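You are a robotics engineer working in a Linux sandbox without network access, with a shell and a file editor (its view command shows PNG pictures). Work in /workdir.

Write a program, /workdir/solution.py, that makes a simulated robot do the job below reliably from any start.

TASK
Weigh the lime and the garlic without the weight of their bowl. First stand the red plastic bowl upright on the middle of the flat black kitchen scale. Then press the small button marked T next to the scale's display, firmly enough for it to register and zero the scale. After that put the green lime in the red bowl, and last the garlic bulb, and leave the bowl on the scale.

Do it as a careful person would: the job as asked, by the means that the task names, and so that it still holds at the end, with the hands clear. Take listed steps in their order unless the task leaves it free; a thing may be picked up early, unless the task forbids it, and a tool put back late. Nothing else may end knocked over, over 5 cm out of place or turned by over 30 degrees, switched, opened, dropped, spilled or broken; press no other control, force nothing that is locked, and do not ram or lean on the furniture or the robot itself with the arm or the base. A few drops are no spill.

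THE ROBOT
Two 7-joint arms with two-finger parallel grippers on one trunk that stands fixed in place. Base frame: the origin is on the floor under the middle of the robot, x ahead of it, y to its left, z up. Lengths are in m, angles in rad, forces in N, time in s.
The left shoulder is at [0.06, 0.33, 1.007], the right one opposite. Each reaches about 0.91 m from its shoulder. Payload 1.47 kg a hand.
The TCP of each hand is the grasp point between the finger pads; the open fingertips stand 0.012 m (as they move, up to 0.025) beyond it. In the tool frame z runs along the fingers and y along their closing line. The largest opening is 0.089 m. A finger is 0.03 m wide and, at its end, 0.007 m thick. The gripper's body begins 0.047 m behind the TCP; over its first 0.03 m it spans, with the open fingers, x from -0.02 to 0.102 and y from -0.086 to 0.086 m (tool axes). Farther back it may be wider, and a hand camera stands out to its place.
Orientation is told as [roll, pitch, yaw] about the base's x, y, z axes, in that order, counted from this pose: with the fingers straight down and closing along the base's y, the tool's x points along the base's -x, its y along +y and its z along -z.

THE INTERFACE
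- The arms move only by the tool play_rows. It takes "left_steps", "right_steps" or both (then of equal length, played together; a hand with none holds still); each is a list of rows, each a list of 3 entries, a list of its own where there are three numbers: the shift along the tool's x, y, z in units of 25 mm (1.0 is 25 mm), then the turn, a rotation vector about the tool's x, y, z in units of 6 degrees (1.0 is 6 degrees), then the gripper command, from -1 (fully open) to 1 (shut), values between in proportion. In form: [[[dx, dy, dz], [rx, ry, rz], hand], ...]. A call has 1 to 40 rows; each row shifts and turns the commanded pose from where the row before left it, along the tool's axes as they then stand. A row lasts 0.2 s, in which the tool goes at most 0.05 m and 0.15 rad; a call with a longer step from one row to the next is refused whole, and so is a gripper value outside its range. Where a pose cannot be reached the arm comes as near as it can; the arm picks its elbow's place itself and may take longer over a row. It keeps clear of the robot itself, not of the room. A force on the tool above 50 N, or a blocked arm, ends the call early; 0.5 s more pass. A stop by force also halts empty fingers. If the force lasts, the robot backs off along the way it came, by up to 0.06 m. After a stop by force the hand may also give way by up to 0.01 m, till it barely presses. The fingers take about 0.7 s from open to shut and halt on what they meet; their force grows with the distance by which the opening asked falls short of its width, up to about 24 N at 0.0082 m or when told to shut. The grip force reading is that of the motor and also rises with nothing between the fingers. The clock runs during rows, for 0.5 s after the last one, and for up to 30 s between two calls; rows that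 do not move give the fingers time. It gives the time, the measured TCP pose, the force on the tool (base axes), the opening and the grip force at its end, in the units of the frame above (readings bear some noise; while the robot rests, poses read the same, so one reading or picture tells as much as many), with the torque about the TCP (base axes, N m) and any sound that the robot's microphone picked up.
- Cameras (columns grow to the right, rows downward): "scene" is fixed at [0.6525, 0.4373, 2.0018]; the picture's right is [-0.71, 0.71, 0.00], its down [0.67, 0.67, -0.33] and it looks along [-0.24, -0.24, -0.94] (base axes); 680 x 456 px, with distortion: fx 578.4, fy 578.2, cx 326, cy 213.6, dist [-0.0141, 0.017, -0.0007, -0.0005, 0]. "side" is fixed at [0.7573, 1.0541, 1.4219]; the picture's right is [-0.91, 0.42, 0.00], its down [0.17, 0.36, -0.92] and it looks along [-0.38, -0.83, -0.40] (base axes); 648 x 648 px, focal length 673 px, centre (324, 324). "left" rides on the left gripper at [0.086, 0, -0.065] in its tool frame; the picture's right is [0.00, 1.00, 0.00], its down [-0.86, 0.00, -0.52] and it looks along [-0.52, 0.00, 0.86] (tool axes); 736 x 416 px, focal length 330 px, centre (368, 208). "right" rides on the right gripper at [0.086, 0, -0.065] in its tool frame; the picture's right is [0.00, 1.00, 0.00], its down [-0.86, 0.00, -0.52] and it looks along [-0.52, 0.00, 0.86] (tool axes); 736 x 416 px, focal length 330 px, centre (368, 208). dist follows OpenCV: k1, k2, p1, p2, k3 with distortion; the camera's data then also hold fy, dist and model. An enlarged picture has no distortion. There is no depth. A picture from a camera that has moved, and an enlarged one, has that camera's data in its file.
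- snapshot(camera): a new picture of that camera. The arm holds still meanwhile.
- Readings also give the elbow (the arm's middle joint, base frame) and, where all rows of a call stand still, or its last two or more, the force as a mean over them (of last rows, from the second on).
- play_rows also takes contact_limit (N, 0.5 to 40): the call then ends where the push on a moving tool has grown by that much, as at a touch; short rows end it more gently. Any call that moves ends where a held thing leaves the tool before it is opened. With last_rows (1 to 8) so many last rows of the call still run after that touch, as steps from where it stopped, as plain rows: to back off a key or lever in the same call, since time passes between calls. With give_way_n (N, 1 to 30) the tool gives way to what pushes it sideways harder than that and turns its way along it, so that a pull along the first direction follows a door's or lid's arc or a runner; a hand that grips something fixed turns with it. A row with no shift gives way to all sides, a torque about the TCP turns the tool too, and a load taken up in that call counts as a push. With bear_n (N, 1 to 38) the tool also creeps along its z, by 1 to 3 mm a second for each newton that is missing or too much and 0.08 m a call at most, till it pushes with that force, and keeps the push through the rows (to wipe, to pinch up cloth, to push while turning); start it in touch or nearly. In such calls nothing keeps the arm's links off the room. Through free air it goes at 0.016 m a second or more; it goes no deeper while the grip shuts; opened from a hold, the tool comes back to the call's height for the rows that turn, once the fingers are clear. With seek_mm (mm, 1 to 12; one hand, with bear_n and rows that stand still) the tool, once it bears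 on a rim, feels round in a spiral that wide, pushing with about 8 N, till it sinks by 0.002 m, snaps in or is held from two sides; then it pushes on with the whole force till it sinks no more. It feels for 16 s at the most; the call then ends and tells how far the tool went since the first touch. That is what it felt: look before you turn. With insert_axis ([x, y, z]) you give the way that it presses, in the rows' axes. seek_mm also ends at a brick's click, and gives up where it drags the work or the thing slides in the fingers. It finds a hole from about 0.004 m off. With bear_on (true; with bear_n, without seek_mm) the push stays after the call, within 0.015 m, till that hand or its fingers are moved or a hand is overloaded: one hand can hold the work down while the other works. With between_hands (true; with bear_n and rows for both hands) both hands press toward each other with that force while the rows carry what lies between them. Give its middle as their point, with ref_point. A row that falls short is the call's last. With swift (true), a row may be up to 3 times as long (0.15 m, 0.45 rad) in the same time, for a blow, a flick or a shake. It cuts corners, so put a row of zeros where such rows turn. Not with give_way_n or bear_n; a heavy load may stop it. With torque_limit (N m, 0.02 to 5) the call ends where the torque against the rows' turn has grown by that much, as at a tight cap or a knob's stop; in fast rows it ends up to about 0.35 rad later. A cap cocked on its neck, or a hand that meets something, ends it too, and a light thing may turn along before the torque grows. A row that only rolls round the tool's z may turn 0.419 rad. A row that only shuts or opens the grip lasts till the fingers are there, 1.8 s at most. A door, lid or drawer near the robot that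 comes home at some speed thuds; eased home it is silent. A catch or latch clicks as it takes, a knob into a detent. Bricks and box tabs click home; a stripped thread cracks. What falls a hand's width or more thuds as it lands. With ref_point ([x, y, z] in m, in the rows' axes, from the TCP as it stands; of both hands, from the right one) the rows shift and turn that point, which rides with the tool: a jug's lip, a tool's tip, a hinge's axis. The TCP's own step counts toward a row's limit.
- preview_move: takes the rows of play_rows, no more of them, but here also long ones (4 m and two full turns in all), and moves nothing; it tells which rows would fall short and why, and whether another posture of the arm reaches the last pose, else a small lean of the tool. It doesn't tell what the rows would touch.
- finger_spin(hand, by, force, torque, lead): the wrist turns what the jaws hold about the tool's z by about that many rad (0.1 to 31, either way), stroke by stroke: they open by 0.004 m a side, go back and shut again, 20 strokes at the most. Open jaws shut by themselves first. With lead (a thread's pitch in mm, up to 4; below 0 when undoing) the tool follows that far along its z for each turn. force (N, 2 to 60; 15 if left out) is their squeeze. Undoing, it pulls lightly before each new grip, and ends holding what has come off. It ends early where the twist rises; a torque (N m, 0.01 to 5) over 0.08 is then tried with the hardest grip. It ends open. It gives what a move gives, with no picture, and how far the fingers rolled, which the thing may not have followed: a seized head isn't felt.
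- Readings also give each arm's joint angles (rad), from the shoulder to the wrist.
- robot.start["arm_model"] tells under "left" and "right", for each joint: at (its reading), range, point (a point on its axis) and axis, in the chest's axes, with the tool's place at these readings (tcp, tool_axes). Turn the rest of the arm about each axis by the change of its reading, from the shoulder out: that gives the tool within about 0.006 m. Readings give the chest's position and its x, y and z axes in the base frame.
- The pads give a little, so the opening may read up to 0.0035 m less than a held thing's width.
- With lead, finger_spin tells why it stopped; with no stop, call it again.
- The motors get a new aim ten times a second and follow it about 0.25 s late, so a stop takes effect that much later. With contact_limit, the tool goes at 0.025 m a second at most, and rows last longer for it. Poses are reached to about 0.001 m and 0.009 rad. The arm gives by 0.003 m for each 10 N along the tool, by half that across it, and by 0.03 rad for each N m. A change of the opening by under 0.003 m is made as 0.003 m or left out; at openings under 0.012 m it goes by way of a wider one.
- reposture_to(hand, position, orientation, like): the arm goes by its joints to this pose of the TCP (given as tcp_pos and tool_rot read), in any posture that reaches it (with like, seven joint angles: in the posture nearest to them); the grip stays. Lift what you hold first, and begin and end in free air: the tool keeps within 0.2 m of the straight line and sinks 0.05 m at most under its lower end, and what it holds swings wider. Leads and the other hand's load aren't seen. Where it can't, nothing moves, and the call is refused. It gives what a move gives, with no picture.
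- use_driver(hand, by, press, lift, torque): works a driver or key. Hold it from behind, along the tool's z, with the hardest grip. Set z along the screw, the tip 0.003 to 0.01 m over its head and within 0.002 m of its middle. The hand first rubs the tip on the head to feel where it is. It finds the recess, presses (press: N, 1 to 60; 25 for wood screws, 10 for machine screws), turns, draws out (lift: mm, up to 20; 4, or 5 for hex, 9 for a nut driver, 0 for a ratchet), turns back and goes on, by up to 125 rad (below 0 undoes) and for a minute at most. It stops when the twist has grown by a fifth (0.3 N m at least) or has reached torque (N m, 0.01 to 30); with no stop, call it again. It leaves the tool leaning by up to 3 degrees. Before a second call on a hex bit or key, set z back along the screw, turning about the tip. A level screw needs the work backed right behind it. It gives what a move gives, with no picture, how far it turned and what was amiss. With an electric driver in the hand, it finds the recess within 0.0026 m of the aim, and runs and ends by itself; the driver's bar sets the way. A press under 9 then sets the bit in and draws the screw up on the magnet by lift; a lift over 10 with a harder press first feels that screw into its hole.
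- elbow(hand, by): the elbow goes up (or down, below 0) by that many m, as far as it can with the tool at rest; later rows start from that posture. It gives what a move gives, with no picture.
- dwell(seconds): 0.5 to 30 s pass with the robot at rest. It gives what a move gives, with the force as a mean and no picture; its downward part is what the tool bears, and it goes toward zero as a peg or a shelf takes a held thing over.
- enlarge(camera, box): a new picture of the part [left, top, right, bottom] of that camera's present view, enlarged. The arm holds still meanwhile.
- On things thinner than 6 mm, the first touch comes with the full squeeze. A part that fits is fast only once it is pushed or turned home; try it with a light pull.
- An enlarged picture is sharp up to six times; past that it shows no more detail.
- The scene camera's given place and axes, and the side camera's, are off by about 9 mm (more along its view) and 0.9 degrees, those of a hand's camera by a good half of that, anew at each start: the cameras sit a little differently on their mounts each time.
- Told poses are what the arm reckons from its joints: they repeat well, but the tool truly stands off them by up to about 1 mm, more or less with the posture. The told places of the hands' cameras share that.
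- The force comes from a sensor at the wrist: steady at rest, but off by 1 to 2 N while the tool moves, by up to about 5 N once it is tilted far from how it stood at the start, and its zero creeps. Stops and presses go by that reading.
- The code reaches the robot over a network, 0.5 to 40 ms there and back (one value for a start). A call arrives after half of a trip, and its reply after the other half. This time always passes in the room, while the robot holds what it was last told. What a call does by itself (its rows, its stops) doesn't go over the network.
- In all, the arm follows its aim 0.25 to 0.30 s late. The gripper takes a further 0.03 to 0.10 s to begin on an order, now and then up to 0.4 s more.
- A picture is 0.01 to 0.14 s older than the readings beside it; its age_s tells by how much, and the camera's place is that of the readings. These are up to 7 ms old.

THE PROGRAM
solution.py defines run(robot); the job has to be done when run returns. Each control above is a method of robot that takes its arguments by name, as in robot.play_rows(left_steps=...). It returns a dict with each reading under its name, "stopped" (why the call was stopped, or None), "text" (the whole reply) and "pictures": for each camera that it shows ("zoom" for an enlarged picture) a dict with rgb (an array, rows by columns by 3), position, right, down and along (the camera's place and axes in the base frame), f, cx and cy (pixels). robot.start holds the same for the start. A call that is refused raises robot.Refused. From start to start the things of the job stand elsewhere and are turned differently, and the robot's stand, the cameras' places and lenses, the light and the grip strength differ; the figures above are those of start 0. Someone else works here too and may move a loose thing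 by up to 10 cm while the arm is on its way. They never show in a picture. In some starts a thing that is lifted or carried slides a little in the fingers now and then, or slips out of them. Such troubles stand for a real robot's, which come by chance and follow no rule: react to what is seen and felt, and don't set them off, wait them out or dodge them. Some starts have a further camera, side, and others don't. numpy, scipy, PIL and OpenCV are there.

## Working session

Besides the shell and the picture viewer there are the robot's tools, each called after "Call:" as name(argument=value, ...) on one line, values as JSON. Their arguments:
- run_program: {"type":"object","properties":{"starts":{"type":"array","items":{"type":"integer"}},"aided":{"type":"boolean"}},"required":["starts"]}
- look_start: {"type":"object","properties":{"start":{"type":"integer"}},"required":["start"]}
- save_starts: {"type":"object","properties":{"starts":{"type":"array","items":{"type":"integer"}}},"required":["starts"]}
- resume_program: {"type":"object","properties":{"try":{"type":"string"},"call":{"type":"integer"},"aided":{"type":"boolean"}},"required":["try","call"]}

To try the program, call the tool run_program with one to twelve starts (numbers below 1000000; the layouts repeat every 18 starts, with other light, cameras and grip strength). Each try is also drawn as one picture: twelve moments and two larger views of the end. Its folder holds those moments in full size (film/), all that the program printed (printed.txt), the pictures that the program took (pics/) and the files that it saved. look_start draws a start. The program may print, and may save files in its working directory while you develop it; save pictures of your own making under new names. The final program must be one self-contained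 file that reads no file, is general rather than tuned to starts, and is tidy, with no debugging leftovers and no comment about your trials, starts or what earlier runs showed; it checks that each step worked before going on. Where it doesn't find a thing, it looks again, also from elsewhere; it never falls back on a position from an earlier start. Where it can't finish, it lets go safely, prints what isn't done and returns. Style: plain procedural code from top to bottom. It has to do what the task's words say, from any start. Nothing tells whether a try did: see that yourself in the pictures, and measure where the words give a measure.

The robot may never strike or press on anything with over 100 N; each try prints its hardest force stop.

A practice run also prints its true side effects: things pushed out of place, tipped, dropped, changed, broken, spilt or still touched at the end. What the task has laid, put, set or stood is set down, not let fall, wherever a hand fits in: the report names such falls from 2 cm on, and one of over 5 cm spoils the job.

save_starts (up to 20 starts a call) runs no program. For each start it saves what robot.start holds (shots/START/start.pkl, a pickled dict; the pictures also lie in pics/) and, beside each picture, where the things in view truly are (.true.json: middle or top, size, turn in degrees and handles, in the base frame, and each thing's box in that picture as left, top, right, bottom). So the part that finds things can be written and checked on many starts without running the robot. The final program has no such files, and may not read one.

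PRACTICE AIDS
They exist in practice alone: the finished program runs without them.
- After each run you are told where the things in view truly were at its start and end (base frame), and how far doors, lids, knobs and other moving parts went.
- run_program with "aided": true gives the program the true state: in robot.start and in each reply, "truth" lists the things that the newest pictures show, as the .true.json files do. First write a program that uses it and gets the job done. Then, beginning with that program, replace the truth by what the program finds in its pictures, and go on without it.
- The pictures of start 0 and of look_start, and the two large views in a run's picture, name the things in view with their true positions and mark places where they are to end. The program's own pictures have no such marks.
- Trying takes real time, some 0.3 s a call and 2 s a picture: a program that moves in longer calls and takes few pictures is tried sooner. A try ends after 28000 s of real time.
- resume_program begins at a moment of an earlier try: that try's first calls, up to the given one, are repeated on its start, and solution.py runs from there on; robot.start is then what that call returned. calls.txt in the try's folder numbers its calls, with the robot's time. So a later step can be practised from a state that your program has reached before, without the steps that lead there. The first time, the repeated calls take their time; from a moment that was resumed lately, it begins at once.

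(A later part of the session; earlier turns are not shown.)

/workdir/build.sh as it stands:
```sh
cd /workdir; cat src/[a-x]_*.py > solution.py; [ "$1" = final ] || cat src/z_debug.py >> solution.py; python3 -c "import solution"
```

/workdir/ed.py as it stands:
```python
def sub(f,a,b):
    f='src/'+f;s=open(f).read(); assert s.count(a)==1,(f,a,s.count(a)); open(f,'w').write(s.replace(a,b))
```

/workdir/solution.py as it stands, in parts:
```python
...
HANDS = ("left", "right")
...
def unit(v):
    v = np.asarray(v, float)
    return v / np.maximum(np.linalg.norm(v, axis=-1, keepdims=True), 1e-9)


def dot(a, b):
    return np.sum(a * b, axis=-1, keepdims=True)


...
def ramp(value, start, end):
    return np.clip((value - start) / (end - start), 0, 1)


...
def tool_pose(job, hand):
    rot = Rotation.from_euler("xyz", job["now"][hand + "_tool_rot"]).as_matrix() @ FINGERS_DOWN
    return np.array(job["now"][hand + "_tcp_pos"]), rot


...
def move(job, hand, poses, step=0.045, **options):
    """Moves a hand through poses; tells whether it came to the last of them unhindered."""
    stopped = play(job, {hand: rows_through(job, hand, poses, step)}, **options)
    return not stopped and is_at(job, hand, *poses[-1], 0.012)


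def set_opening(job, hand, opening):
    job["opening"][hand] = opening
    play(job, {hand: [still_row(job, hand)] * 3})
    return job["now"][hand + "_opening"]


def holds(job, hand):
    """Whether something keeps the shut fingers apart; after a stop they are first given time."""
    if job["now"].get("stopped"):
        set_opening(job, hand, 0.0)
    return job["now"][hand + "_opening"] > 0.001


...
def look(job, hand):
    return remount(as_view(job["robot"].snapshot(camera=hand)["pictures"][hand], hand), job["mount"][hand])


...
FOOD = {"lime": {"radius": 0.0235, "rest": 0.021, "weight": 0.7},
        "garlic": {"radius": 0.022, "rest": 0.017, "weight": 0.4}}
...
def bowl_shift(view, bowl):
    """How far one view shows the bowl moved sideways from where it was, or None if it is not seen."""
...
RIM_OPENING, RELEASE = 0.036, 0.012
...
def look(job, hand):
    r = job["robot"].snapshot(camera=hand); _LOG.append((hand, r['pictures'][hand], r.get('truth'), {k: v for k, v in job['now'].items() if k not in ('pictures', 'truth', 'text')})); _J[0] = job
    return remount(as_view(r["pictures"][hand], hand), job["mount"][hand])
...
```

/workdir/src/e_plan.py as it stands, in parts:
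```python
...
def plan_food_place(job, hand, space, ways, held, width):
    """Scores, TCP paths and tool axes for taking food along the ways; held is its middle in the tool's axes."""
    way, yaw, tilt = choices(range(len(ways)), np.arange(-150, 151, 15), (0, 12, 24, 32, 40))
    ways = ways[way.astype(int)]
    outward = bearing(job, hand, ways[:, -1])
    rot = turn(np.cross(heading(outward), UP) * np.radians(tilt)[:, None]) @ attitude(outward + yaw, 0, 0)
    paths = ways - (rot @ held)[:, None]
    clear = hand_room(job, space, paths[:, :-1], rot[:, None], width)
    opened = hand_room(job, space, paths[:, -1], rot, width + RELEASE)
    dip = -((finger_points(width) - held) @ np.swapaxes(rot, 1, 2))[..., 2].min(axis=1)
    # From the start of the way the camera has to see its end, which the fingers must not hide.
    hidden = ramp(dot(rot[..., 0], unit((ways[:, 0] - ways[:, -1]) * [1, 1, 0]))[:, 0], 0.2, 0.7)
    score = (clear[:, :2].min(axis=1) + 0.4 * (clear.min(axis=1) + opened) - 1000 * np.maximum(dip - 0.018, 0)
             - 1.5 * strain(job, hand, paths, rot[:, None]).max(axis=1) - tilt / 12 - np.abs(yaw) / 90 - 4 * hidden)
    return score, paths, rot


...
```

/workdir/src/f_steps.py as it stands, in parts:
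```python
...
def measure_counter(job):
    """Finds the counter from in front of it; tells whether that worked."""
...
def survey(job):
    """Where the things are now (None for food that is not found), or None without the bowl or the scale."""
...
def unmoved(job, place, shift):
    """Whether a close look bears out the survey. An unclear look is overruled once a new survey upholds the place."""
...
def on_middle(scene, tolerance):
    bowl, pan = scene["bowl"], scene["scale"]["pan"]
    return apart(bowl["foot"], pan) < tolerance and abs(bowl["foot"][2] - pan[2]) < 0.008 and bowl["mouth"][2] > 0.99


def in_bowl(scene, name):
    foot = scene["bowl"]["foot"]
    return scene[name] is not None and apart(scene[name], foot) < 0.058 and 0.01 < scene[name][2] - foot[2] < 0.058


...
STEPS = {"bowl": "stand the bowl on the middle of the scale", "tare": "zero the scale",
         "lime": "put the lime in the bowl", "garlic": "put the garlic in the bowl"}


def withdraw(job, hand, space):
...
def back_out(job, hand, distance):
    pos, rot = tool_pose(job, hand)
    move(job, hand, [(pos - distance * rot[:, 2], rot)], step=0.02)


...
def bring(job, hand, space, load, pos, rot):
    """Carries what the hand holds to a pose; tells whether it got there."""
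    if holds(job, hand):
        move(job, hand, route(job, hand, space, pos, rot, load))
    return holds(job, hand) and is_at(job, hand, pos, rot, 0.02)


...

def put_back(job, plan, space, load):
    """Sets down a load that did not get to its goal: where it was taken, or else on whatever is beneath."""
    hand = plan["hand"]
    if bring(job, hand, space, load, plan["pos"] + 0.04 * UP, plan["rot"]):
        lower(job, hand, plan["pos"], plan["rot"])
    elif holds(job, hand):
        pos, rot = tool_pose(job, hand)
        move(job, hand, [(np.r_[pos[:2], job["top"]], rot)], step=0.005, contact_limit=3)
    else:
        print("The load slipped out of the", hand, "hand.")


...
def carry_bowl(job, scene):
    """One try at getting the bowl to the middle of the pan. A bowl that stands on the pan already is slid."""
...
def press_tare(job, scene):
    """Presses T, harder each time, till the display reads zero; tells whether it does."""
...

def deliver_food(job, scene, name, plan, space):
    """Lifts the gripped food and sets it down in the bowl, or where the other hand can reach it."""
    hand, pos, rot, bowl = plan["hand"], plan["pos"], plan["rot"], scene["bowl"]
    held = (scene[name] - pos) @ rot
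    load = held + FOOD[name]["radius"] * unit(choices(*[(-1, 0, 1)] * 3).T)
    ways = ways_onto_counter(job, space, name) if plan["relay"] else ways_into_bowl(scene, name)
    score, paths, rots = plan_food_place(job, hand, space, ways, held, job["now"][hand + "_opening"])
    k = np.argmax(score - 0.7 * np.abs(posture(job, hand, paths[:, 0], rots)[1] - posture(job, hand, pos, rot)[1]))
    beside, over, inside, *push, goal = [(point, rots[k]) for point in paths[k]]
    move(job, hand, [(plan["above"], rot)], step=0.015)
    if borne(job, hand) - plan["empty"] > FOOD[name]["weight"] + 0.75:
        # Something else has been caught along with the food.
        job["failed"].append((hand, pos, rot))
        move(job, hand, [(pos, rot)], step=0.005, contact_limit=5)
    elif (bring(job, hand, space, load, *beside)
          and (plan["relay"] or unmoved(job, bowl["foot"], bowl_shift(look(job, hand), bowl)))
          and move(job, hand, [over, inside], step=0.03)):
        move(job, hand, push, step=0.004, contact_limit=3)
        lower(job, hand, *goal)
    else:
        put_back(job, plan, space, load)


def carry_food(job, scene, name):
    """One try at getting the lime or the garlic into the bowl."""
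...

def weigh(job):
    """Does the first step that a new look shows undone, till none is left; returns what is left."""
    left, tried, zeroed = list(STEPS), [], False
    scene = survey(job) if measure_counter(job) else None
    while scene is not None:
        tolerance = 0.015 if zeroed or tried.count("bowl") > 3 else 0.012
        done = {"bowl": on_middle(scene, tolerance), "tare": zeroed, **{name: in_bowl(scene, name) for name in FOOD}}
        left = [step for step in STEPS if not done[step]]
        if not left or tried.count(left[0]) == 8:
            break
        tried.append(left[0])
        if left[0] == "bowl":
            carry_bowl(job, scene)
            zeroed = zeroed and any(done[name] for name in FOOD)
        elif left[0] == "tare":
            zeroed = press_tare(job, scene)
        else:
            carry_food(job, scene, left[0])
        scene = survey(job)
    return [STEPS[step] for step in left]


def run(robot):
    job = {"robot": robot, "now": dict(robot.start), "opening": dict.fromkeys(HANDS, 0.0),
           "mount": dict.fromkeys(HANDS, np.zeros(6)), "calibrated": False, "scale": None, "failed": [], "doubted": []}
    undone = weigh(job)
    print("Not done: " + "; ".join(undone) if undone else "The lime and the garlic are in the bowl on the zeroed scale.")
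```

```bash
cd /workdir && python3 - <<'E'
from ed import sub
sub('e_plan.py','''    # From the start of the way the camera has to see its end, which the fingers must not hide.
    hidden = ramp(dot(rot[..., 0], unit((ways[:, 0] - ways[:, -1]) * [1, 1, 0]))[:, 0], 0.2, 0.7)
''','')
sub('e_plan.py',' - 4 * hidden)',')')
sub('f_steps.py','''def deliver_food(''','''def bowl_waits(job, hand, bowl, over):
    """Whether the bowl still stands where it stood. If the fingers hide it from beside, looks again from over it."""
    shift = bowl_shift(look(job, hand), bowl)
    if (shift is None or np.linalg.norm(shift) > 0.008) and move(job, hand, [over], step=0.03):
        shift = bowl_shift(look(job, hand), bowl)
    return unmoved(job, bowl["foot"], shift)


def deliver_food(''')
sub('f_steps.py','''    elif (bring(job, hand, space, load, *beside)
          and (plan["relay"] or unmoved(job, bowl["foot"], bowl_shift(look(job, hand), bowl)))
          and move(job, hand, [over, inside], step=0.03)):''','''    elif (bring(job, hand, space, load, *beside) and (plan["relay"] or bowl_waits(job, hand, bowl, over))
          and holds(job, hand) and move(job, hand, [over, inside], step=0.03)):''')
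E
sh build.sh; cat > test_off.py <<'E'


_pbp = plan_bowl_place
def plan_bowl_place(job, hand, space, pan, side):
    return _pbp(job, hand, space, pan + np.array([-0.016, 0.012, 0]), side)
E
cat test_off.py >> solution.py
```

```text
(no output)
```

Call:
run_program(starts=[208,211], aided=true)

```text
start 208: the program ran to its end; ended at 248 s after 191 calls; force stops 0; side effects: none; picture: runs/013_start208/film.png
truly, at the start (base frame, m): plastic bowl middle [0.609, 0.331, 0.93], turned 8.0 degrees; kitchen scale pan top [0.698, -0.28, 0.918], turned -90.0 degrees; kitchen scale tare button middle [0.594, -0.335, 0.919], slid to -0.0 (shut 0.0, open 0.002); lime middle [0.678, 0.053, 0.921], turned 85.0 degrees; garlic bulb middle [0.731, -0.151, 0.918], turned -176.0 degrees; tongs middle [0.59, -0.034, 0.915], turned 90.0 degrees
truly, at the end (base frame, m): plastic bowl middle [0.698, -0.276, 0.948], turned -47.0 degrees; kitchen scale pan top [0.698, -0.28, 0.918], turned -90.0 degrees; kitchen scale tare button middle [0.594, -0.335, 0.919], slid to -0.0 (shut 0.0, open 0.002); lime middle [0.714, -0.249, 0.947], turned 12.0 degrees; garlic bulb middle [0.702, -0.299, 0.943], turned 175.0 degrees; rice measuring cup middle [0.63, 0.48, 0.933], turned 90.0 degrees; kitchen scale middle [0.68, -0.28, 0.909], turned -90.0 degrees; cream jug middle [0.63, 0.18, 0.945], turned 90.0 degrees; rice cooker heat dial middle [0.763, 0.35, 0.952], turned to 210.0 degrees (shut 210.0, open 0.0); bread slice middle [0.631, 0.617, 0.917]; clay filter tap middle [0.765, -0.59, 1.088], turned to 0.0 degrees (shut 0.0, open 60.0); empty drink can middle [0.39, -0.75, 1.101], turned -180.0 degrees; plastic beaker middle [0.74, -0.59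, 0.958], turned 90.0 degrees; bread board middle [0.63, 0.675, 0.905], turned 92.0 degrees; toaster browning dial middle [0.741, 0.61, 0.938], turned to 100.0 degrees (shut 0.0, open 250.0); empty drink can middle [0.305, -0.75, 1.101], turned -140.0 degrees
truly, parts that move: kitchen scale tare button slides from 0 (shut) to 2 (open) mm: -0 at the start, -0 to 2 on the way, -0 at the end; rice cooker heat dial turns from 210 (shut) to 0 (open) degrees: 210 at the start, 210 to 210 on the way, 210 at the end; clay filter tap turns from 0 (shut) to 60 (open) degrees: 0 at the start, 0 to 0 on the way, 0 at the end; toaster browning dial turns from 0 (shut) to 250 (open) degrees: 100 at the start, 100 to 100 on the way, 100 at the end; mixer beater turns from 0 (shut) to 360 (open) degrees: -0 at the start, -0 to -0 on the way, -0 at the end; mixer head turns from 0 (shut) to 55 (open) degrees: 55 at the start, 55 to 55 on the way, 55 at the end; torch switch turns from -10 (shut) to 10 (open) degrees: -10 at the start, -10 to -10 on the way, -10 at the end; toaster cancel button slides from 0 (shut) to 2 (open) mm: -0 at the start, -0 to -0 on the way, -0 at the end
The lime and the garlic are in the bowl on the zeroed scale.

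start 211: the program ran to its end; ended at 277 s after 212 calls; force stops 0; side effects: none; picture: runs/013_start211/film.png
truly, at the start (base frame, m): plastic bowl middle [0.6, 0.38, 0.93], turned 90.0 degrees; kitchen scale pan top [0.648, -0.23, 0.918], turned -90.0 degrees; kitchen scale tare button middle [0.544, -0.285, 0.919], slid to -0.0 (shut 0.0, open 0.002); lime middle [0.615, 0.126, 0.921], turned 3.0 degrees; garlic bulb middle [0.62, -0.031, 0.918], turned 24.0 degrees; tongs middle [0.54, 0.016, 0.915], turned 90.0 degrees; bread slice middle [0.581, 0.667, 0.917]; rice measuring cup middle [0.58, 0.53, 0.933], turned 90.0 degrees; bread board middle [0.58, 0.725, 0.905], turned 92.0 degrees; mixer beater middle [0.74, 0.08, 1.17], turned to -0.0 degrees (shut 0.0, open 360.0); bread slice middle [0.581, 0.782, 0.917]; kitchen scale middle [0.63, -0.23, 0.909], turned -90.0 degrees; toaster browning dial middle [0.691, 0.66, 0.938], turned to 100.0 degrees (shut 0.0, open 250.0)
truly, at the end (base frame, m): plastic bowl middle [0.646, -0.227, 0.948], turned 47.0 degrees; kitchen scale pan top [0.648, -0.23, 0.918], turned -90.0 degrees; kitchen scale tare button middle [0.544, -0.285, 0.919], slid to -0.0 (shut 0.0, open 0.002); lime middle [0.656, -0.201, 0.946], turned -114.0 degrees; garlic bulb middle [0.637, -0.24, 0.943], turned 114.0 degrees; rice measuring cup middle [0.58, 0.53, 0.933], turned 90.0 degrees; cream jug middle [0.58, 0.23, 0.945], turned 90.0 degrees; empty drink can middle [0.34, -0.7, 1.101], turned -180.0 degrees; clay filter tap middle [0.715, -0.54, 1.088], turned to 0.0 degrees (shut 0.0, open 60.0); kitchen scale middle [0.63, -0.23, 0.909], turned -90.0 degrees; rice cooker heat dial middle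 [0.713, 0.4, 0.952], turned to 210.0 degrees (shut 210.0, open 0.0); empty drink can middle [0.255, -0.7, 1.101], turned -140.0 degrees; plastic beaker middle [0.69, -0.54, 0.958], turned 90.0 degrees; bread slice middle [0.581, 0.667, 0.917]; empty drink can middle [0.17, -0.7, 1.101], turned -100.0 degrees; rice cooker lid middle [0.843, 0.4, 1.115], turned -90.0 degrees
truly, parts that move: kitchen scale tare button slides from 0 (shut) to 2 (open) mm: -0 at the start, -0 to 2 on the way, -0 at the end; mixer beater turns from 0 (shut) to 360 (open) degrees: -0 at the start, -0 to -0 on the way, -0 at the end; toaster browning dial turns from 0 (shut) to 250 (open) degrees: 100 at the start, 100 to 100 on the way, 100 at the end; rice cooker heat dial turns from 210 (shut) to 0 (open) degrees: 210 at the start, 210 to 210 on the way, 210 at the end; clay filter tap turns from 0 (shut) to 60 (open) degrees: 0 at the start, 0 to 0 on the way, 0 at the end; mixer head turns from 0 (shut) to 55 (open) degrees: 55 at the start, 55 to 55 on the way, 55 at the end; torch switch turns from -10 (shut) to 10 (open) degrees: -10 at the start, -10 to -10 on the way, -10 at the end; toaster lever slides from 0 (shut) to 76 (open) mm: -0 at the start, -0 to -0 on the way, -0 at the end
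The lime and the garlic are in the bowl on the zeroed scale.
```

```bash
cd /workdir && sh build.sh; python3 brief.py runs/013_*; grep "^survey" runs/013_start211/trace.txt | sed -E 's/mouth.*pan/pan/' | cut -c1-100 | head -4; grep -B2 -A1 "limit': 8" runs/013_start211/trace.txt | cut -c1-170
```

```text
013_start208 | bowl 20.14 left (-90,-1,18) sh:1 w4.7 | bowl 23.27 right (-99,1,20) sh:3 w3.1 sh:3 sh:3 zero:T | lime 9.668 right (180,-16,-7) sh:2 w46.0 W1.0 sh:None sh:1 w46.0 | garlic 8.189 right (90,0,-7) sh:2 w43.2 W0.2 sh:None sh:1 w43.2
013_start211 | bowl 24.1 left (-85,-1,18) sh:47 | bowl 24.1 left (-87,-1,19) sh:4 w3.5 w2.9 | bowl 24.1 left (-134,0,20) sh:4 w3.5 sh:3 sh:3 zero:T | lime 7.815 right (172,-8,-7) sh:1 w44.2 W0.5 w43.5 sh:3 | garlic 13.53 right (-23,0,0) sh:4 w44.8 W0.3 sh:None sh:1 w44.8
survey [pics 4:16] -> {bowl:{foot:[0.6009, 0.3808, 0.9009], pan:[0.6483, -0.2285, 0.9193]}, lime:[0.
survey [pics 17:29] -> {bowl:{foot:[0.5609, 0.359, 0.9009], pan:[0.6483, -0.2291, 0.9193]}, lime:[0.
survey [pics 31:43] -> {bowl:{foot:[0.6335, -0.2167, 0.9194], pan:[0.6486, -0.2277, 0.9193]}, lime:[
survey [pics 44:56] -> {bowl:{foot:[0.6474, -0.226, 0.9191], pan:[0.648, -0.2303, 0.9193]}, lime:[0.
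   110.4 l 2 {'contact_limit': 5} [0.5782, -0.1627, 0.9708] ypr(-134,0,20) j [ 0.9 -0.3 -1.7] e0.17 F [-1.1, 0.0, 0.0] w 0.0358 
   112.0 l 3  [0.5781, -0.1629, 0.9699] ypr(-134,0,20) j [ 0.9 -0.3 -1.7] e0.17 F [-1.2, 0.2, -0.3] w 0.0035 
   113.5 l 5 {'contact_limit': 8} [0.5932, -0.1747, 0.9702] ypr(-133,0,20) j [ 0.9 -0.3 -1.7] e0.16 F [-1.0, -0.1, -0.3] w 0.0035 
   114.9 l 3  [0.5931, -0.1747, 0.9709] ypr(-133,0,20) j [ 0.9 -0.3 -1.7] e0.16 F [-0.8, -0.2, 0.0] w 0.016 
```

```bash
cd /workdir && python3 - <<'E'
from ed import sub
s=open('src/f_steps.py').read()
i=s.index('def weigh')
s=s[:i]+'''def weigh(job):
    """Does the first step that a new look shows undone, till none is left or one has failed too often."""
    tried, zeroed = [], False
    scene = survey(job) if measure_counter(job) else None
    while scene is not None:
        tolerance = 0.015 if zeroed or tried.count("bowl") > 3 else 0.012
        done = {"bowl": on_middle(scene, tolerance), "tare": zeroed, **{name: in_bowl(scene, name) for name in FOOD}}
        job["undone"] = [step for step in STEPS if not done[step]]
        if not job["undone"] or tried.count(job["undone"][0]) == TRIES:
            break
        step = job["undone"][0]
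        tried.append(step)
        if step == "bowl":
            carry_bowl(job, scene)
            zeroed = zeroed and any(done[name] for name in FOOD)
        elif step == "tare":
            zeroed = press_tare(job, scene)
        else:
            carry_food(job, scene, step)
        scene = survey(job)


def run(robot):
    job = {"robot": robot, "now": dict(robot.start), "opening": dict.fromkeys(HANDS, 0.0), "undone": list(STEPS),
           "mount": dict.fromkeys(HANDS, np.zeros(6)), "calibrated": False, "scale": None, "failed": [], "doubted": []}
    try:
        weigh(job)
    except robot.Refused as reason:
        print("The robot refused a move:", reason)
        for hand in HANDS:
            if job["opening"][hand] == 0 and job["scale"] and holds(job, hand):
                set_down(job, hand)
                set_opening(job, hand, job["now"][hand + "_opening"] + RELEASE)
                back_out(job, hand, 0.07)
    if job["undone"]:
        print("Not done:", "; ".join(STEPS[step] for step in job["undone"]))
    else:
        print("The lime and the garlic are in the bowl on the zeroed scale.")
'''
open('src/f_steps.py','w').write(s)
sub('f_steps.py','''"garlic": "put the garlic in the bowl"}
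''','''"garlic": "put the garlic in the bowl"}
TRIES = 8
''')
sub('f_steps.py','''def put_back(''','''def set_down(job, hand):
    """Lowers a load straight onto whatever is beneath."""
    pos, rot = tool_pose(job, hand)
    move(job, hand, [(np.r_[pos[:2], job["top"]], rot)], step=0.005, contact_limit=3)


def put_back(''')
sub('f_steps.py','''    elif holds(job, hand):
        pos, rot = tool_pose(job, hand)
        move(job, hand, [(np.r_[pos[:2], job["top"]], rot)], step=0.005, contact_limit=3)
''','''    elif holds(job, hand):
        set_down(job, hand)
''')
sub('f_steps.py','"""Sets down a load that did not get to its goal: where it was taken, or else on whatever is beneath."""','"""Sets down a load that did not get to its goal, if possible where it was taken."""')
sub('f_steps.py','def bowl_waits','def bowl_in_place');sub('f_steps.py','or bowl_waits','or bowl_in_place')
E
sh build.sh final; python3 -m pyflakes solution.py 2>&1 | head; wc -l solution.py; awk 'length>125' solution.py | wc -l; grep -n "open(\|pickle\|truth\|_say\|import " solution.py; grep -n "^\s*# " solution.py | grep -v -- "-----"; timeout 300 python3 fake.py 6 10 | cut -c1-120; cp solution.py solution_final_v1.py
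```

```text
python3.13: No module named pyflakes
1198 solution.py
2
6:import itertools
8:import cv2
9:import numpy as np
10:from scipy import ndimage
11:from scipy.optimize import least_squares
12:from scipy.spatial.transform import Rotation
587:    # A gap under an overhang is no top: the space has to stay free for some way up.
816:    # Where it is tight, the other food is nudged sooner than anything that is to stay in place.
821:    # The fingertips go as far past the food's middle as what it lies on allows.
849:# Poses of the left and right hand: past the counter's edge, y, above the counter, yaw, pitch, roll.
935:    # The bowl or food can hide the display by which the scale is found.
1130:        # Something else has been caught along with the food.
6 garlic:-0.42 garlicR:-0.38 q [1.5 2.1 1.1 2.6] dev 0.12
10 lime:-0.42 limeR:-0.37 garlic:-0.39 garlicR:-0.37 q [1.5 1.6 1.  2.7] dev 0.04
```

```bash
cd /workdir && python3 - <<'E'
import ast,builtins
t=ast.parse(open('solution.py').read())
loads={n.id for n in ast.walk(t) if isinstance(n,ast.Name) and isinstance(n.ctx,ast.Load)}
top={n.name for n in t.body if isinstance(n,ast.FunctionDef)}|{m.id for n in t.body if isinstance(n,ast.Assign) for m in ast.walk(n) if isinstance(m,ast.Name) and isinstance(m.ctx,ast.Store)}|{(a.asname or a.name) for n in t.body if isinstance(n,(ast.Import,ast.ImportFrom)) for a in n.names}
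print('unused',top-loads)
for f in t.body:
    if isinstance(f,ast.FunctionDef):
        st={n.id for n in ast.walk(f) if isinstance(n,ast.Name) and isinstance(n.ctx,ast.Store)}|{a.arg for a in ast.walk(f) if isinstance(a,ast.arg)}|{n.name for n in ast.walk(f) if isinstance(n,ast.FunctionDef) and n is not f}
        ld={n.id for n in ast.walk(f) if isinstance(n,ast.Name) and isinstance(n.ctx,ast.Load)}
        if st-ld-{'_'} or ld-st-top-set(dir(builtins)) or st&top: print(f.name,'unused',st-ld-{'_'},'undefined',ld-st-top-set(dir(builtins)),'shadow',st&top)
E
```

```text
unused {'run'}
run unused set() undefined {'reason'} shadow set()
```

Call:
run_program(starts=[3006,3007,3008,3009,3010,3011,3012,3013,3014], aided=false)

```text
start 3006: the program ran to its end; ended at 231 s after 181 calls; force stops 0; side effects: none; picture: runs/014_start3006/film.png
truly, at the start (base frame, m): plastic bowl middle [0.6, 0.43, 0.93], turned 90.0 degrees; kitchen scale pan top [0.648, -0.18, 0.918], turned -90.0 degrees; kitchen scale tare button middle [0.544, -0.235, 0.919], slid to -0.0 (shut 0.0, open 0.002); lime middle [0.607, 0.112, 0.921], turned -25.0 degrees; garlic bulb middle [0.623, 0.008, 0.918], turned -40.0 degrees; tongs middle [0.54, 0.066, 0.915], turned 90.0 degrees; kitchen scale middle [0.63, -0.18, 0.909], turned -90.0 degrees; cream jug middle [0.58, 0.28, 0.945], turned 90.0 degrees; mixer beater middle [0.74, 0.13, 1.17], turned to -0.0 degrees (shut 0.0, open 360.0)
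truly, at the end (base frame, m): plastic bowl middle [0.652, -0.179, 0.948], turned 43.0 degrees; kitchen scale pan top [0.648, -0.18, 0.918], turned -90.0 degrees; kitchen scale tare button middle [0.544, -0.235, 0.919], slid to -0.0 (shut 0.0, open 0.002); lime middle [0.623, -0.184, 0.946], turned -10.0 degrees; garlic bulb middle [0.674, -0.173, 0.943], turned -30.0 degrees; empty drink can middle [0.34, -0.65, 1.101], turned -180.0 degrees; cream jug middle [0.58, 0.28, 0.945], turned 90.0 degrees; clay filter tap middle [0.715, -0.49, 1.088], turned to 0.0 degrees (shut 0.0, open 60.0); empty drink can middle [0.255, -0.65, 1.101], turned -140.0 degrees; rice measuring cup middle [0.58, 0.58, 0.933], turned 90.0 degrees; plastic beaker middle [0.69, -0.49, 0.958], turned 90.0 degrees; rice cooker heat dial middle [0.713, 0.45, 0.952], turned to 210.0 degrees (shut 210.0, open 0.0); empty drink can middle [0.17, -0.65, 1.101], turned -100.0 degrees; kitchen scale middle [0.63, -0.18, 0.909], turned -90.0 degrees; mixer beater middle [0.74, 0.13, 1.17], turned to -0.0 degrees (shut 0.0, open 360.0); rice cooker lid middle [0.843, 0.45, 1.115], turned -90.0 degrees
truly, parts that move: kitchen scale tare button slides from 0 (shut) to 2 (open) mm: -0 at the start, -0 to 2 on the way, -0 at the end; mixer beater turns from 0 (shut) to 360 (open) degrees: -0 at the start, -0 to -0 on the way, -0 at the end; clay filter tap turns from 0 (shut) to 60 (open) degrees: 0 at the start, 0 to 0 on the way, 0 at the end; rice cooker heat dial turns from 210 (shut) to 0 (open) degrees: 210 at the start, 210 to 210 on the way, 210 at the end; mixer head turns from 0 (shut) to 55 (open) degrees: 55 at the start, 55 to 55 on the way, 55 at the end; torch switch turns from -10 (shut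) to 10 (open) degrees: -10 at the start, -10 to -10 on the way, -10 at the end; toaster browning dial turns from 0 (shut) to 250 (open) degrees: 100 at the start, 100 to 100 on the way, 100 at the end; toaster lever slides from 0 (shut) to 76 (open) mm: -0 at the start, -0 to -0 on the way, -0 at the end
The lime and the garlic are in the bowl on the zeroed scale.

start 3007: the program ran to its end; ended at 213 s after 158 calls; force stops 0; side effects: none; picture: runs/014_start3007/film.png
truly, at the start (base frame, m): plastic bowl middle [0.65, 0.38, 0.93], turned 90.0 degrees; kitchen scale pan top [0.698, -0.23, 0.918], turned -90.0 degrees; kitchen scale tare button middle [0.594, -0.285, 0.919], slid to -0.0 (shut 0.0, open 0.002); lime middle [0.662, 0.043, 0.921], turned -101.0 degrees; garlic bulb middle [0.712, -0.062, 0.918], turned 45.0 degrees; rice measuring cup middle [0.63, 0.53, 0.933], turned 90.0 degrees; bread slice middle [0.631, 0.667, 0.917]; tongs middle [0.59, 0.016, 0.915], turned 90.0 degrees; bread board middle [0.63, 0.725, 0.905], turned 92.0 degrees; bread slice middle [0.631, 0.782, 0.917]; kitchen scale middle [0.68, -0.23, 0.909], turned -90.0 degrees
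truly, at the end (base frame, m): plastic bowl middle [0.695, -0.224, 0.948], turned 44.0 degrees; kitchen scale pan top [0.698, -0.23, 0.918], turned -90.0 degrees; kitchen scale tare button middle [0.594, -0.285, 0.919], slid to -0.0 (shut 0.0, open 0.002); lime middle [0.72, -0.22, 0.946], turned 97.0 degrees; garlic bulb middle [0.677, -0.225, 0.943], turned -53.0 degrees; rice measuring cup middle [0.63, 0.53, 0.933], turned 90.0 degrees; cream jug middle [0.63, 0.23, 0.945], turned 90.0 degrees; empty drink can middle [0.39, -0.7, 1.101], turned -180.0 degrees; clay filter tap middle [0.765, -0.54, 1.088], turned to 0.0 degrees (shut 0.0, open 60.0); kitchen scale middle [0.68, -0.23, 0.909], turned -90.0 degrees; empty drink can middle [0.305, -0.7, 1.101], turned -140.0 degrees; rice cooker heat dial middle [0.763, 0.4, 0.952], turned to 210.0 degrees (shut 210.0, open 0.0); plastic beaker middle [0.74, -0.54, 0.958], turned 90.0 degrees; bread slice middle [0.631, 0.667, 0.917]; empty drink can middle [0.22, -0.7, 1.101], turned -100.0 degrees; rice cooker lid middle [0.893, 0.4, 1.115], turned -90.0 degrees
truly, parts that move: kitchen scale tare button slides from 0 (shut) to 2 (open) mm: -0 at the start, -0 to 2 on the way, -0 at the end; mixer beater turns from 0 (shut) to 360 (open) degrees: -0 at the start, -0 to -0 on the way, -0 at the end; clay filter tap turns from 0 (shut) to 60 (open) degrees: 0 at the start, 0 to 0 on the way, 0 at the end; rice cooker heat dial turns from 210 (shut) to 0 (open) degrees: 210 at the start, 210 to 210 on the way, 210 at the end; toaster browning dial turns from 0 (shut) to 250 (open) degrees: 100 at the start, 100 to 100 on the way, 100 at the end; mixer head turns from 0 (shut) to 55 (open) degrees: 55 at the start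, 55 to 55 on the way, 55 at the end; torch switch turns from -10 (shut) to 10 (open) degrees: -10 at the start, -10 to -10 on the way, -10 at the end; toaster lever slides from 0 (shut) to 76 (open) mm: -0 at the start, -0 to -0 on the way, -0 at the end
The lime and the garlic are in the bowl on the zeroed scale.

start 3008: the program ran to its end; ended at 206 s after 160 calls; force stops 0; side effects: none; picture: runs/014_start3008/film.png
truly, at the start (base frame, m): plastic bowl middle [0.672, 0.37, 0.93], turned 94.0 degrees; kitchen scale pan top [0.698, -0.23, 0.918], turned -90.0 degrees; kitchen scale tare button middle [0.594, -0.285, 0.919], slid to -0.0 (shut 0.0, open 0.002); lime middle [0.678, 0.103, 0.921], turned 85.0 degrees; garlic bulb middle [0.658, -0.032, 0.918], turned -117.0 degrees; cream jug middle [0.63, 0.23, 0.945], turned 90.0 degrees; tongs middle [0.59, 0.016, 0.915], turned 90.0 degrees
truly, at the end (base frame, m): plastic bowl middle [0.695, -0.226, 0.948], turned 48.0 degrees; kitchen scale pan top [0.698, -0.23, 0.918], turned -90.0 degrees; kitchen scale tare button middle [0.594, -0.285, 0.919], slid to -0.0 (shut 0.0, open 0.002); lime middle [0.71, -0.198, 0.946], turned -8.0 degrees; garlic bulb middle [0.694, -0.248, 0.943], turned -42.0 degrees; rice measuring cup middle [0.63, 0.53, 0.933], turned 90.0 degrees; cream jug middle [0.63, 0.23, 0.945], turned 90.0 degrees; clay filter tap middle [0.765, -0.54, 1.088], turned to 0.0 degrees (shut 0.0, open 60.0); kitchen scale middle [0.68, -0.23, 0.909], turned -90.0 degrees; rice cooker heat dial middle [0.763, 0.4, 0.952], turned to 210.0 degrees (shut 210.0, open 0.0); plastic beaker middle [0.74, -0.54, 0.958], turned 90.0 degrees; bread slice middle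 [0.631, 0.667, 0.917]; rice cooker lid middle [0.893, 0.4, 1.115], turned -90.0 degrees; toaster browning dial middle [0.741, 0.66, 0.938], turned to 100.0 degrees (shut 0.0, open 250.0)
truly, parts that move: kitchen scale tare button slides from 0 (shut) to 2 (open) mm: -0 at the start, -0 to 2 on the way, -0 at the end; mixer beater turns from 0 (shut) to 360 (open) degrees: -0 at the start, -0 to -0 on the way, -0 at the end; clay filter tap turns from 0 (shut) to 60 (open) degrees: 0 at the start, 0 to 0 on the way, 0 at the end; rice cooker heat dial turns from 210 (shut) to 0 (open) degrees: 210 at the start, 210 to 210 on the way, 210 at the end; toaster browning dial turns from 0 (shut) to 250 (open) degrees: 100 at the start, 100 to 100 on the way, 100 at the end; mixer head turns from 0 (shut) to 55 (open) degrees: 55 at the start, 55 to 55 on the way, 55 at the end; torch switch turns from -10 (shut) to 10 (open) degrees: -10 at the start, -10 to -10 on the way, -10 at the end; counter top drawer slides from 0 (shut) to 360 (open) mm: 0 at the start, 0 to 0 on the way, 0 at the end
The lime and the garlic are in the bowl on the zeroed scale.

start 3009: the program ran to its end; ended at 208 s after 160 calls; force stops 0; side effects: none; picture: runs/014_start3009/film.png
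truly, at the start (base frame, m): plastic bowl middle [0.6, 0.33, 0.93], turned 90.0 degrees; kitchen scale pan top [0.648, -0.28, 0.918], turned -90.0 degrees; kitchen scale tare button middle [0.544, -0.335, 0.919], slid to -0.0 (shut 0.0, open 0.002); lime middle [0.643, -0.124, 0.921], turned -48.0 degrees; garlic bulb middle [0.611, -0.031, 0.918], turned -84.0 degrees; cream jug middle [0.58, 0.18, 0.945], turned 90.0 degrees; tongs middle [0.54, -0.034, 0.915], turned 90.0 degrees; mixer beater middle [0.74, 0.03, 1.17], turned to -0.0 degrees (shut 0.0, open 360.0); kitchen scale middle [0.63, -0.28, 0.909], turned -90.0 degrees
truly, at the end (base frame, m): plastic bowl middle [0.648, -0.28, 0.948], turned 44.0 degrees; kitchen scale pan top [0.648, -0.28, 0.918], turned -90.0 degrees; kitchen scale tare button middle [0.544, -0.335, 0.919], slid to -0.0 (shut 0.0, open 0.002); lime middle [0.663, -0.259, 0.946], turned -72.0 degrees; garlic bulb middle [0.639, -0.298, 0.943], turned 168.0 degrees; rice measuring cup middle [0.58, 0.48, 0.933], turned 90.0 degrees; kitchen scale middle [0.63, -0.28, 0.909], turned -90.0 degrees; cream jug middle [0.58, 0.18, 0.945], turned 90.0 degrees; rice cooker heat dial middle [0.713, 0.35, 0.952], turned to 210.0 degrees (shut 210.0, open 0.0); bread slice middle [0.581, 0.617, 0.917]; clay filter tap middle [0.715, -0.59, 1.088], turned to 0.0 degrees (shut 0.0, open 60.0); empty drink can middle [0.34, -0.75, 1.101], turned -180.0 degrees; plastic beaker middle [0.69, -0.59, 0.958], turned 90.0 degrees; bread board middle [0.58, 0.675, 0.905], turned 92.0 degrees; toaster browning dial middle [0.691, 0.61, 0.938], turned to 100.0 degrees (shut 0.0, open 250.0); tongs middle [0.54, -0.034, 0.915], turned 90.0 degrees
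truly, parts that move: kitchen scale tare button slides from 0 (shut) to 2 (open) mm: -0 at the start, -0 to 2 on the way, -0 at the end; mixer beater turns from 0 (shut) to 360 (open) degrees: -0 at the start, -0 to -0 on the way, -0 at the end; rice cooker heat dial turns from 210 (shut) to 0 (open) degrees: 210 at the start, 210 to 210 on the way, 210 at the end; clay filter tap turns from 0 (shut) to 60 (open) degrees: 0 at the start, 0 to 0 on the way, 0 at the end; toaster browning dial turns from 0 (shut) to 250 (open) degrees: 100 at the start, 100 to 100 on the way, 100 at the end; mixer head turns from 0 (shut) to 55 (open) degrees: 55 at the start, 55 to 55 on the way, 55 at the end; torch switch turns from -10 (shut) to 10 (open) degrees: -10 at the start, -10 to -10 on the way, -10 at the end; toaster cancel button slides from 0 (shut) to 2 (open) mm: -0 at the start, -0 to -0 on the way, -0 at the end
The lime and the garlic are in the bowl on the zeroed scale.

start 3010: the program ran to its end; ended at 206 s after 158 calls; force stops 0; side effects: none; picture: runs/014_start3010/film.png
truly, at the start (base frame, m): plastic bowl middle [0.55, 0.33, 0.93], turned 90.0 degrees; kitchen scale pan top [0.598, -0.28, 0.918], turned -90.0 degrees; kitchen scale tare button middle [0.494, -0.335, 0.919], slid to -0.0 (shut 0.0, open 0.002); lime middle [0.576, -0.06, 0.921], turned 116.0 degrees; garlic bulb middle [0.648, -0.151, 0.918], turned -32.0 degrees; cream jug middle [0.53, 0.18, 0.945], turned 90.0 degrees; tongs middle [0.49, -0.034, 0.915], turned 90.0 degrees; mixer beater middle [0.69, 0.03, 1.17], turned to -0.0 degrees (shut 0.0, open 360.0); kitchen scale middle [0.58, -0.28, 0.909], turned -90.0 degrees; rice cooker heat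 dial middle [0.663, 0.35, 0.952], turned to 210.0 degrees (shut 210.0, open 0.0)
truly, at the end (base frame, m): plastic bowl middle [0.599, -0.279, 0.948], turned 42.0 degrees; kitchen scale pan top [0.598, -0.28, 0.918], turned -90.0 degrees; kitchen scale tare button middle [0.494, -0.335, 0.919], slid to -0.0 (shut 0.0, open 0.002); lime middle [0.624, -0.278, 0.946], turned 105.0 degrees; garlic bulb middle [0.576, -0.274, 0.943], turned -135.0 degrees; rice measuring cup middle [0.53, 0.48, 0.933], turned 90.0 degrees; kitchen scale middle [0.58, -0.28, 0.909], turned -90.0 degrees; cream jug middle [0.53, 0.18, 0.945], turned 90.0 degrees; rice cooker heat dial middle [0.663, 0.35, 0.952], turned to 210.0 degrees (shut 210.0, open 0.0); bread slice middle [0.531, 0.617, 0.917]; clay filter tap middle [0.665, -0.59, 1.088], turned to 0.0 degrees (shut 0.0, open 60.0); empty drink can middle [0.29, -0.75, 1.101], turned -180.0 degrees; plastic beaker middle [0.64, -0.59, 0.958], turned 90.0 degrees; bread board middle [0.53, 0.675, 0.905], turned 92.0 degrees; toaster browning dial middle [0.642, 0.61, 0.938], turned to 100.0 degrees (shut 0.0, open 250.0); empty drink can middle [0.205, -0.75, 1.101], turned -140.0 degrees
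truly, parts that move: kitchen scale tare button slides from 0 (shut) to 2 (open) mm: -0 at the start, -0 to 2 on the way, -0 at the end; mixer beater turns from 0 (shut) to 360 (open) degrees: -0 at the start, -0 to -0 on the way, -0 at the end; rice cooker heat dial turns from 210 (shut) to 0 (open) degrees: 210 at the start, 210 to 210 on the way, 210 at the end; clay filter tap turns from 0 (shut) to 60 (open) degrees: 0 at the start, 0 to 0 on the way, 0 at the end; toaster browning dial turns from 0 (shut) to 250 (open) degrees: 100 at the start, 100 to 100 on the way, 100 at the end; mixer head turns from 0 (shut) to 55 (open) degrees: 55 at the start, 55 to 55 on the way, 55 at the end; torch switch turns from -10 (shut) to 10 (open) degrees: -10 at the start, -10 to -10 on the way, -10 at the end; toaster cancel button slides from 0 (shut) to 2 (open) mm: -0 at the start, -0 to -0 on the way, -0 at the end
The lime and the garlic are in the bowl on the zeroed scale.

start 3011: the program ran to its end; ended at 206 s after 162 calls; force stops 0; side effects: none; picture: runs/014_start3011/film.png
truly, at the start (base frame, m): plastic bowl middle [0.572, 0.437, 0.93], turned 100.0 degrees; kitchen scale pan top [0.648, -0.18, 0.918], turned -90.0 degrees; kitchen scale tare button middle [0.544, -0.235, 0.919], slid to -0.0 (shut 0.0, open 0.002); lime middle [0.628, 0.152, 0.921], turned 85.0 degrees; garlic bulb middle [0.674, -0.061, 0.918], turned -88.0 degrees; cream jug middle [0.58, 0.28, 0.945], turned 90.0 degrees; tongs middle [0.54, 0.066, 0.915], turned 90.0 degrees; mixer beater middle [0.74, 0.13, 1.17], turned to -0.0 degrees (shut 0.0, open 360.0)
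truly, at the end (base frame, m): plastic bowl middle [0.647, -0.182, 0.948], turned 47.0 degrees; kitchen scale pan top [0.648, -0.18, 0.918], turned -90.0 degrees; kitchen scale tare button middle [0.544, -0.235, 0.919], slid to -0.0 (shut 0.0, open 0.002); lime middle [0.661, -0.155, 0.946], turned -1.0 degrees; garlic bulb middle [0.645, -0.203, 0.943], turned -111.0 degrees; empty drink can middle [0.34, -0.65, 1.101], turned -180.0 degrees; cream jug middle [0.58, 0.28, 0.945], turned 90.0 degrees; empty drink can middle [0.255, -0.65, 1.101], turned -140.0 degrees; clay filter tap middle [0.715, -0.49, 1.088], turned to 0.0 degrees (shut 0.0, open 60.0); rice measuring cup middle [0.58, 0.58, 0.933], turned 90.0 degrees; plastic beaker middle [0.69, -0.49, 0.958], turned 90.0 degrees; rice cooker heat dial middle [0.713, 0.45, 0.952], turned to 210.0 degrees (shut 210.0, open 0.0); empty drink can middle [0.17, -0.65, 1.101], turned -100.0 degrees; kitchen scale middle [0.63, -0.18, 0.909], turned -90.0 degrees; mixer beater middle [0.74, 0.13, 1.17], turned to -0.0 degrees (shut 0.0, open 360.0); rice cooker lid middle [0.843, 0.45, 1.115], turned -90.0 degrees
truly, parts that move: kitchen scale tare button slides from 0 (shut) to 2 (open) mm: -0 at the start, -0 to 2 on the way, -0 at the end; mixer beater turns from 0 (shut) to 360 (open) degrees: -0 at the start, -0 to -0 on the way, -0 at the end; clay filter tap turns from 0 (shut) to 60 (open) degrees: 0 at the start, 0 to 0 on the way, 0 at the end; rice cooker heat dial turns from 210 (shut) to 0 (open) degrees: 210 at the start, 210 to 210 on the way, 210 at the end; mixer head turns from 0 (shut) to 55 (open) degrees: 55 at the start, 55 to 55 on the way, 55 at the end; torch switch turns from -10 (shut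) to 10 (open) degrees: -10 at the start, -10 to -10 on the way, -10 at the end; toaster browning dial turns from 0 (shut) to 250 (open) degrees: 100 at the start, 100 to 100 on the way, 100 at the end; toaster lever slides from 0 (shut) to 76 (open) mm: -0 at the start, -0 to -0 on the way, -0 at the end
The lime and the garlic are in the bowl on the zeroed scale.

start 3012: the program ran to its end; ended at 213 s after 160 calls; force stops 0; side effects: none; picture: runs/014_start3012/film.png
truly, at the start (base frame, m): plastic bowl middle [0.566, 0.384, 0.93], turned 168.0 degrees; kitchen scale pan top [0.648, -0.23, 0.918], turned -90.0 degrees; kitchen scale tare button middle [0.544, -0.285, 0.919], slid to -0.0 (shut 0.0, open 0.002); lime middle [0.677, 0.222, 0.921], turned 100.0 degrees; garlic bulb middle [0.683, -0.06, 0.918], turned -7.0 degrees; cream jug middle [0.58, 0.23, 0.945], turned 90.0 degrees; tongs middle [0.54, 0.016, 0.915], turned 90.0 degrees; mixer beater middle [0.74, 0.08, 1.17], turned to -0.0 degrees (shut 0.0, open 360.0); kitchen scale middle [0.63, -0.23, 0.909], turned -90.0 degrees
truly, at the end (base frame, m): plastic bowl middle [0.646, -0.224, 0.948], turned 116.0 degrees; kitchen scale pan top [0.648, -0.23, 0.918], turned -90.0 degrees; kitchen scale tare button middle [0.544, -0.285, 0.919], slid to -0.0 (shut 0.0, open 0.002); lime middle [0.643, -0.199, 0.946], turned -47.0 degrees; garlic bulb middle [0.65, -0.246, 0.943], turned -1.0 degrees; rice measuring cup middle [0.58, 0.53, 0.933], turned 90.0 degrees; cream jug middle [0.58, 0.23, 0.945], turned 90.0 degrees; empty drink can middle [0.34, -0.7, 1.101], turned -180.0 degrees; clay filter tap middle [0.715, -0.54, 1.088], turned to 0.0 degrees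 (shut 0.0, open 60.0); kitchen scale middle [0.63, -0.23, 0.909], turned -90.0 degrees; empty drink can middle [0.255, -0.7, 1.101], turned -140.0 degrees; rice cooker heat dial middle [0.713, 0.4, 0.952], turned to 210.0 degrees (shut 210.0, open 0.0); plastic beaker middle [0.69, -0.54, 0.958], turned 90.0 degrees; bread slice middle [0.581, 0.667, 0.917]; rice cooker lid middle [0.843, 0.4, 1.115], turned -90.0 degrees; toaster browning dial middle [0.691, 0.66, 0.938], turned to 100.0 degrees (shut 0.0, open 250.0)
truly, parts that move: kitchen scale tare button slides from 0 (shut) to 2 (open) mm: -0 at the start, -0 to 2 on the way, -0 at the end; mixer beater turns from 0 (shut) to 360 (open) degrees: -0 at the start, -0 to -0 on the way, -0 at the end; rice cooker heat dial turns from 210 (shut) to 0 (open) degrees: 210 at the start, 210 to 210 on the way, 210 at the end; clay filter tap turns from 0 (shut) to 60 (open) degrees: 0 at the start, 0 to 0 on the way, 0 at the end; toaster browning dial turns from 0 (shut) to 250 (open) degrees: 100 at the start, 100 to 100 on the way, 100 at the end; mixer head turns from 0 (shut) to 55 (open) degrees: 55 at the start, 55 to 55 on the way, 55 at the end; torch switch turns from -10 (shut) to 10 (open) degrees: -10 at the start, -10 to -10 on the way, -10 at the end; toaster cancel button slides from 0 (shut) to 2 (open) mm: -0 at the start, -0 to -0 on the way, -0 at the end
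The lime and the garlic are in the bowl on the zeroed scale.

start 3013: the program ran to its end; ended at 213 s after 158 calls; force stops 0; side effects: none; picture: runs/014_start3013/film.png
truly, at the start (base frame, m): plastic bowl middle [0.55, 0.43, 0.93], turned 90.0 degrees; kitchen scale pan top [0.598, -0.18, 0.918], turned -90.0 degrees; kitchen scale tare button middle [0.494, -0.235, 0.919], slid to -0.0 (shut 0.0, open 0.002); lime middle [0.578, 0.153, 0.921], turned 85.0 degrees; garlic bulb middle [0.638, -0.018, 0.918], turned -1.0 degrees; cream jug middle [0.53, 0.28, 0.945], turned 90.0 degrees; mixer beater middle [0.69, 0.13, 1.17], turned to -0.0 degrees (shut 0.0, open 360.0); tongs middle [0.49, 0.066, 0.915], turned 90.0 degrees; kitchen scale middle [0.58, -0.18, 0.909], turned -90.0 degrees
truly, at the end (base frame, m): plastic bowl middle [0.598, -0.18, 0.948], turned 22.0 degrees; kitchen scale pan top [0.598, -0.18, 0.918], turned -90.0 degrees; kitchen scale tare button middle [0.494, -0.235, 0.919], slid to -0.0 (shut 0.0, open 0.002); lime middle [0.583, -0.153, 0.946], turned 41.0 degrees; garlic bulb middle [0.61, -0.201, 0.943], turned 12.0 degrees; empty drink can middle [0.29, -0.65, 1.101], turned -180.0 degrees; cream jug middle [0.53, 0.28, 0.945], turned 90.0 degrees; clay filter tap middle [0.665, -0.49, 1.088], turned to 0.0 degrees (shut 0.0, open 60.0); empty drink can middle [0.205, -0.65, 1.101], turned -140.0 degrees; rice measuring cup middle [0.53, 0.58, 0.933], turned 90.0 degrees; plastic beaker middle [0.64, -0.49, 0.958], turned 90.0 degrees; rice cooker heat dial middle [0.663, 0.45, 0.952], turned to 210.0 degrees (shut 210.0, open 0.0); empty drink can middle [0.12, -0.65, 1.101], turned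 -100.0 degrees; kitchen scale middle [0.58, -0.18, 0.909], turned -90.0 degrees; mixer beater middle [0.69, 0.13, 1.17], turned to -0.0 degrees (shut 0.0, open 360.0); rice cooker lid middle [0.793, 0.45, 1.115], turned -90.0 degrees
truly, parts that move: kitchen scale tare button slides from 0 (shut) to 2 (open) mm: -0 at the start, -0 to 2 on the way, -0 at the end; mixer beater turns from 0 (shut) to 360 (open) degrees: -0 at the start, -0 to -0 on the way, -0 at the end; clay filter tap turns from 0 (shut) to 60 (open) degrees: 0 at the start, 0 to 0 on the way, 0 at the end; rice cooker heat dial turns from 210 (shut) to 0 (open) degrees: 210 at the start, 210 to 210 on the way, 210 at the end; mixer head turns from 0 (shut) to 55 (open) degrees: 55 at the start, 55 to 55 on the way, 55 at the end; torch switch turns from -10 (shut) to 10 (open) degrees: -10 at the start, -10 to -10 on the way, -10 at the end; toaster browning dial turns from 0 (shut) to 250 (open) degrees: 100 at the start, 100 to 100 on the way, 100 at the end; toaster lever slides from 0 (shut) to 76 (open) mm: -0 at the start, -0 to -0 on the way, -0 at the end
The lime and the garlic are in the bowl on the zeroed scale.

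start 3014: the program ran to its end; ended at 214 s after 160 calls; force stops 0; side effects: none; picture: runs/014_start3014/film.png
truly, at the start (base frame, m): plastic bowl middle [0.65, 0.38, 0.93], turned 90.0 degrees; kitchen scale pan top [0.698, -0.23, 0.918], turned -90.0 degrees; kitchen scale tare button middle [0.594, -0.285, 0.919], slid to -0.0 (shut 0.0, open 0.002); lime middle [0.67, 0.021, 0.921], turned -88.0 degrees; garlic bulb middle [0.668, -0.086, 0.918], turned 37.0 degrees; tongs middle [0.59, 0.016, 0.915], turned 90.0 degrees; cream jug middle [0.63, 0.23, 0.945], turned 90.0 degrees
truly, at the end (base frame, m): plastic bowl middle [0.693, -0.226, 0.948], turned 43.0 degrees; kitchen scale pan top [0.698, -0.23, 0.918], turned -90.0 degrees; kitchen scale tare button middle [0.594, -0.285, 0.919], slid to -0.0 (shut 0.0, open 0.002); lime middle [0.722, -0.221, 0.946], turned -84.0 degrees; garlic bulb middle [0.676, -0.224, 0.943], turned -95.0 degrees; rice measuring cup middle [0.63, 0.53, 0.933], turned 90.0 degrees; cream jug middle [0.63, 0.23, 0.945], turned 90.0 degrees; empty drink can middle [0.39, -0.7, 1.101], turned -180.0 degrees; clay filter tap middle [0.765, -0.54, 1.088], turned to 0.0 degrees (shut 0.0, open 60.0); kitchen scale middle [0.68, -0.23, 0.909], turned -90.0 degrees; rice cooker heat dial middle [0.763, 0.4, 0.952], turned to 210.0 degrees (shut 210.0, open 0.0); empty drink can middle [0.305, -0.7, 1.101], turned -140.0 degrees; plastic beaker middle [0.74, -0.54, 0.958], turned 90.0 degrees; bread slice middle [0.631, 0.667, 0.917]; empty drink can middle [0.22, -0.7, 1.101], turned -100.0 degrees; rice cooker lid middle [0.893, 0.4, 1.115], turned -90.0 degrees
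truly, parts that move: kitchen scale tare button slides from 0 (shut) to 2 (open) mm: -0 at the start, -0 to 2 on the way, -0 at the end; mixer beater turns from 0 (shut) to 360 (open) degrees: -0 at the start, -0 to -0 on the way, -0 at the end; clay filter tap turns from 0 (shut) to 60 (open) degrees: 0 at the start, 0 to 0 on the way, 0 at the end; rice cooker heat dial turns from 210 (shut) to 0 (open) degrees: 210 at the start, 210 to 210 on the way, 210 at the end; toaster browning dial turns from 0 (shut) to 250 (open) degrees: 100 at the start, 100 to 100 on the way, 100 at the end; mixer head turns from 0 (shut) to 55 (open) degrees: 55 at the start, 55 to 55 on the way, 55 at the end; torch switch turns from -10 (shut) to 10 (open) degrees: -10 at the start, -10 to -10 on the way, -10 at the end; toaster lever slides from 0 (shut) to 76 (open) mm: -0 at the start, -0 to -0 on the way, -0 at the end
The lime and the garlic are in the bowl on the zeroed scale.
```

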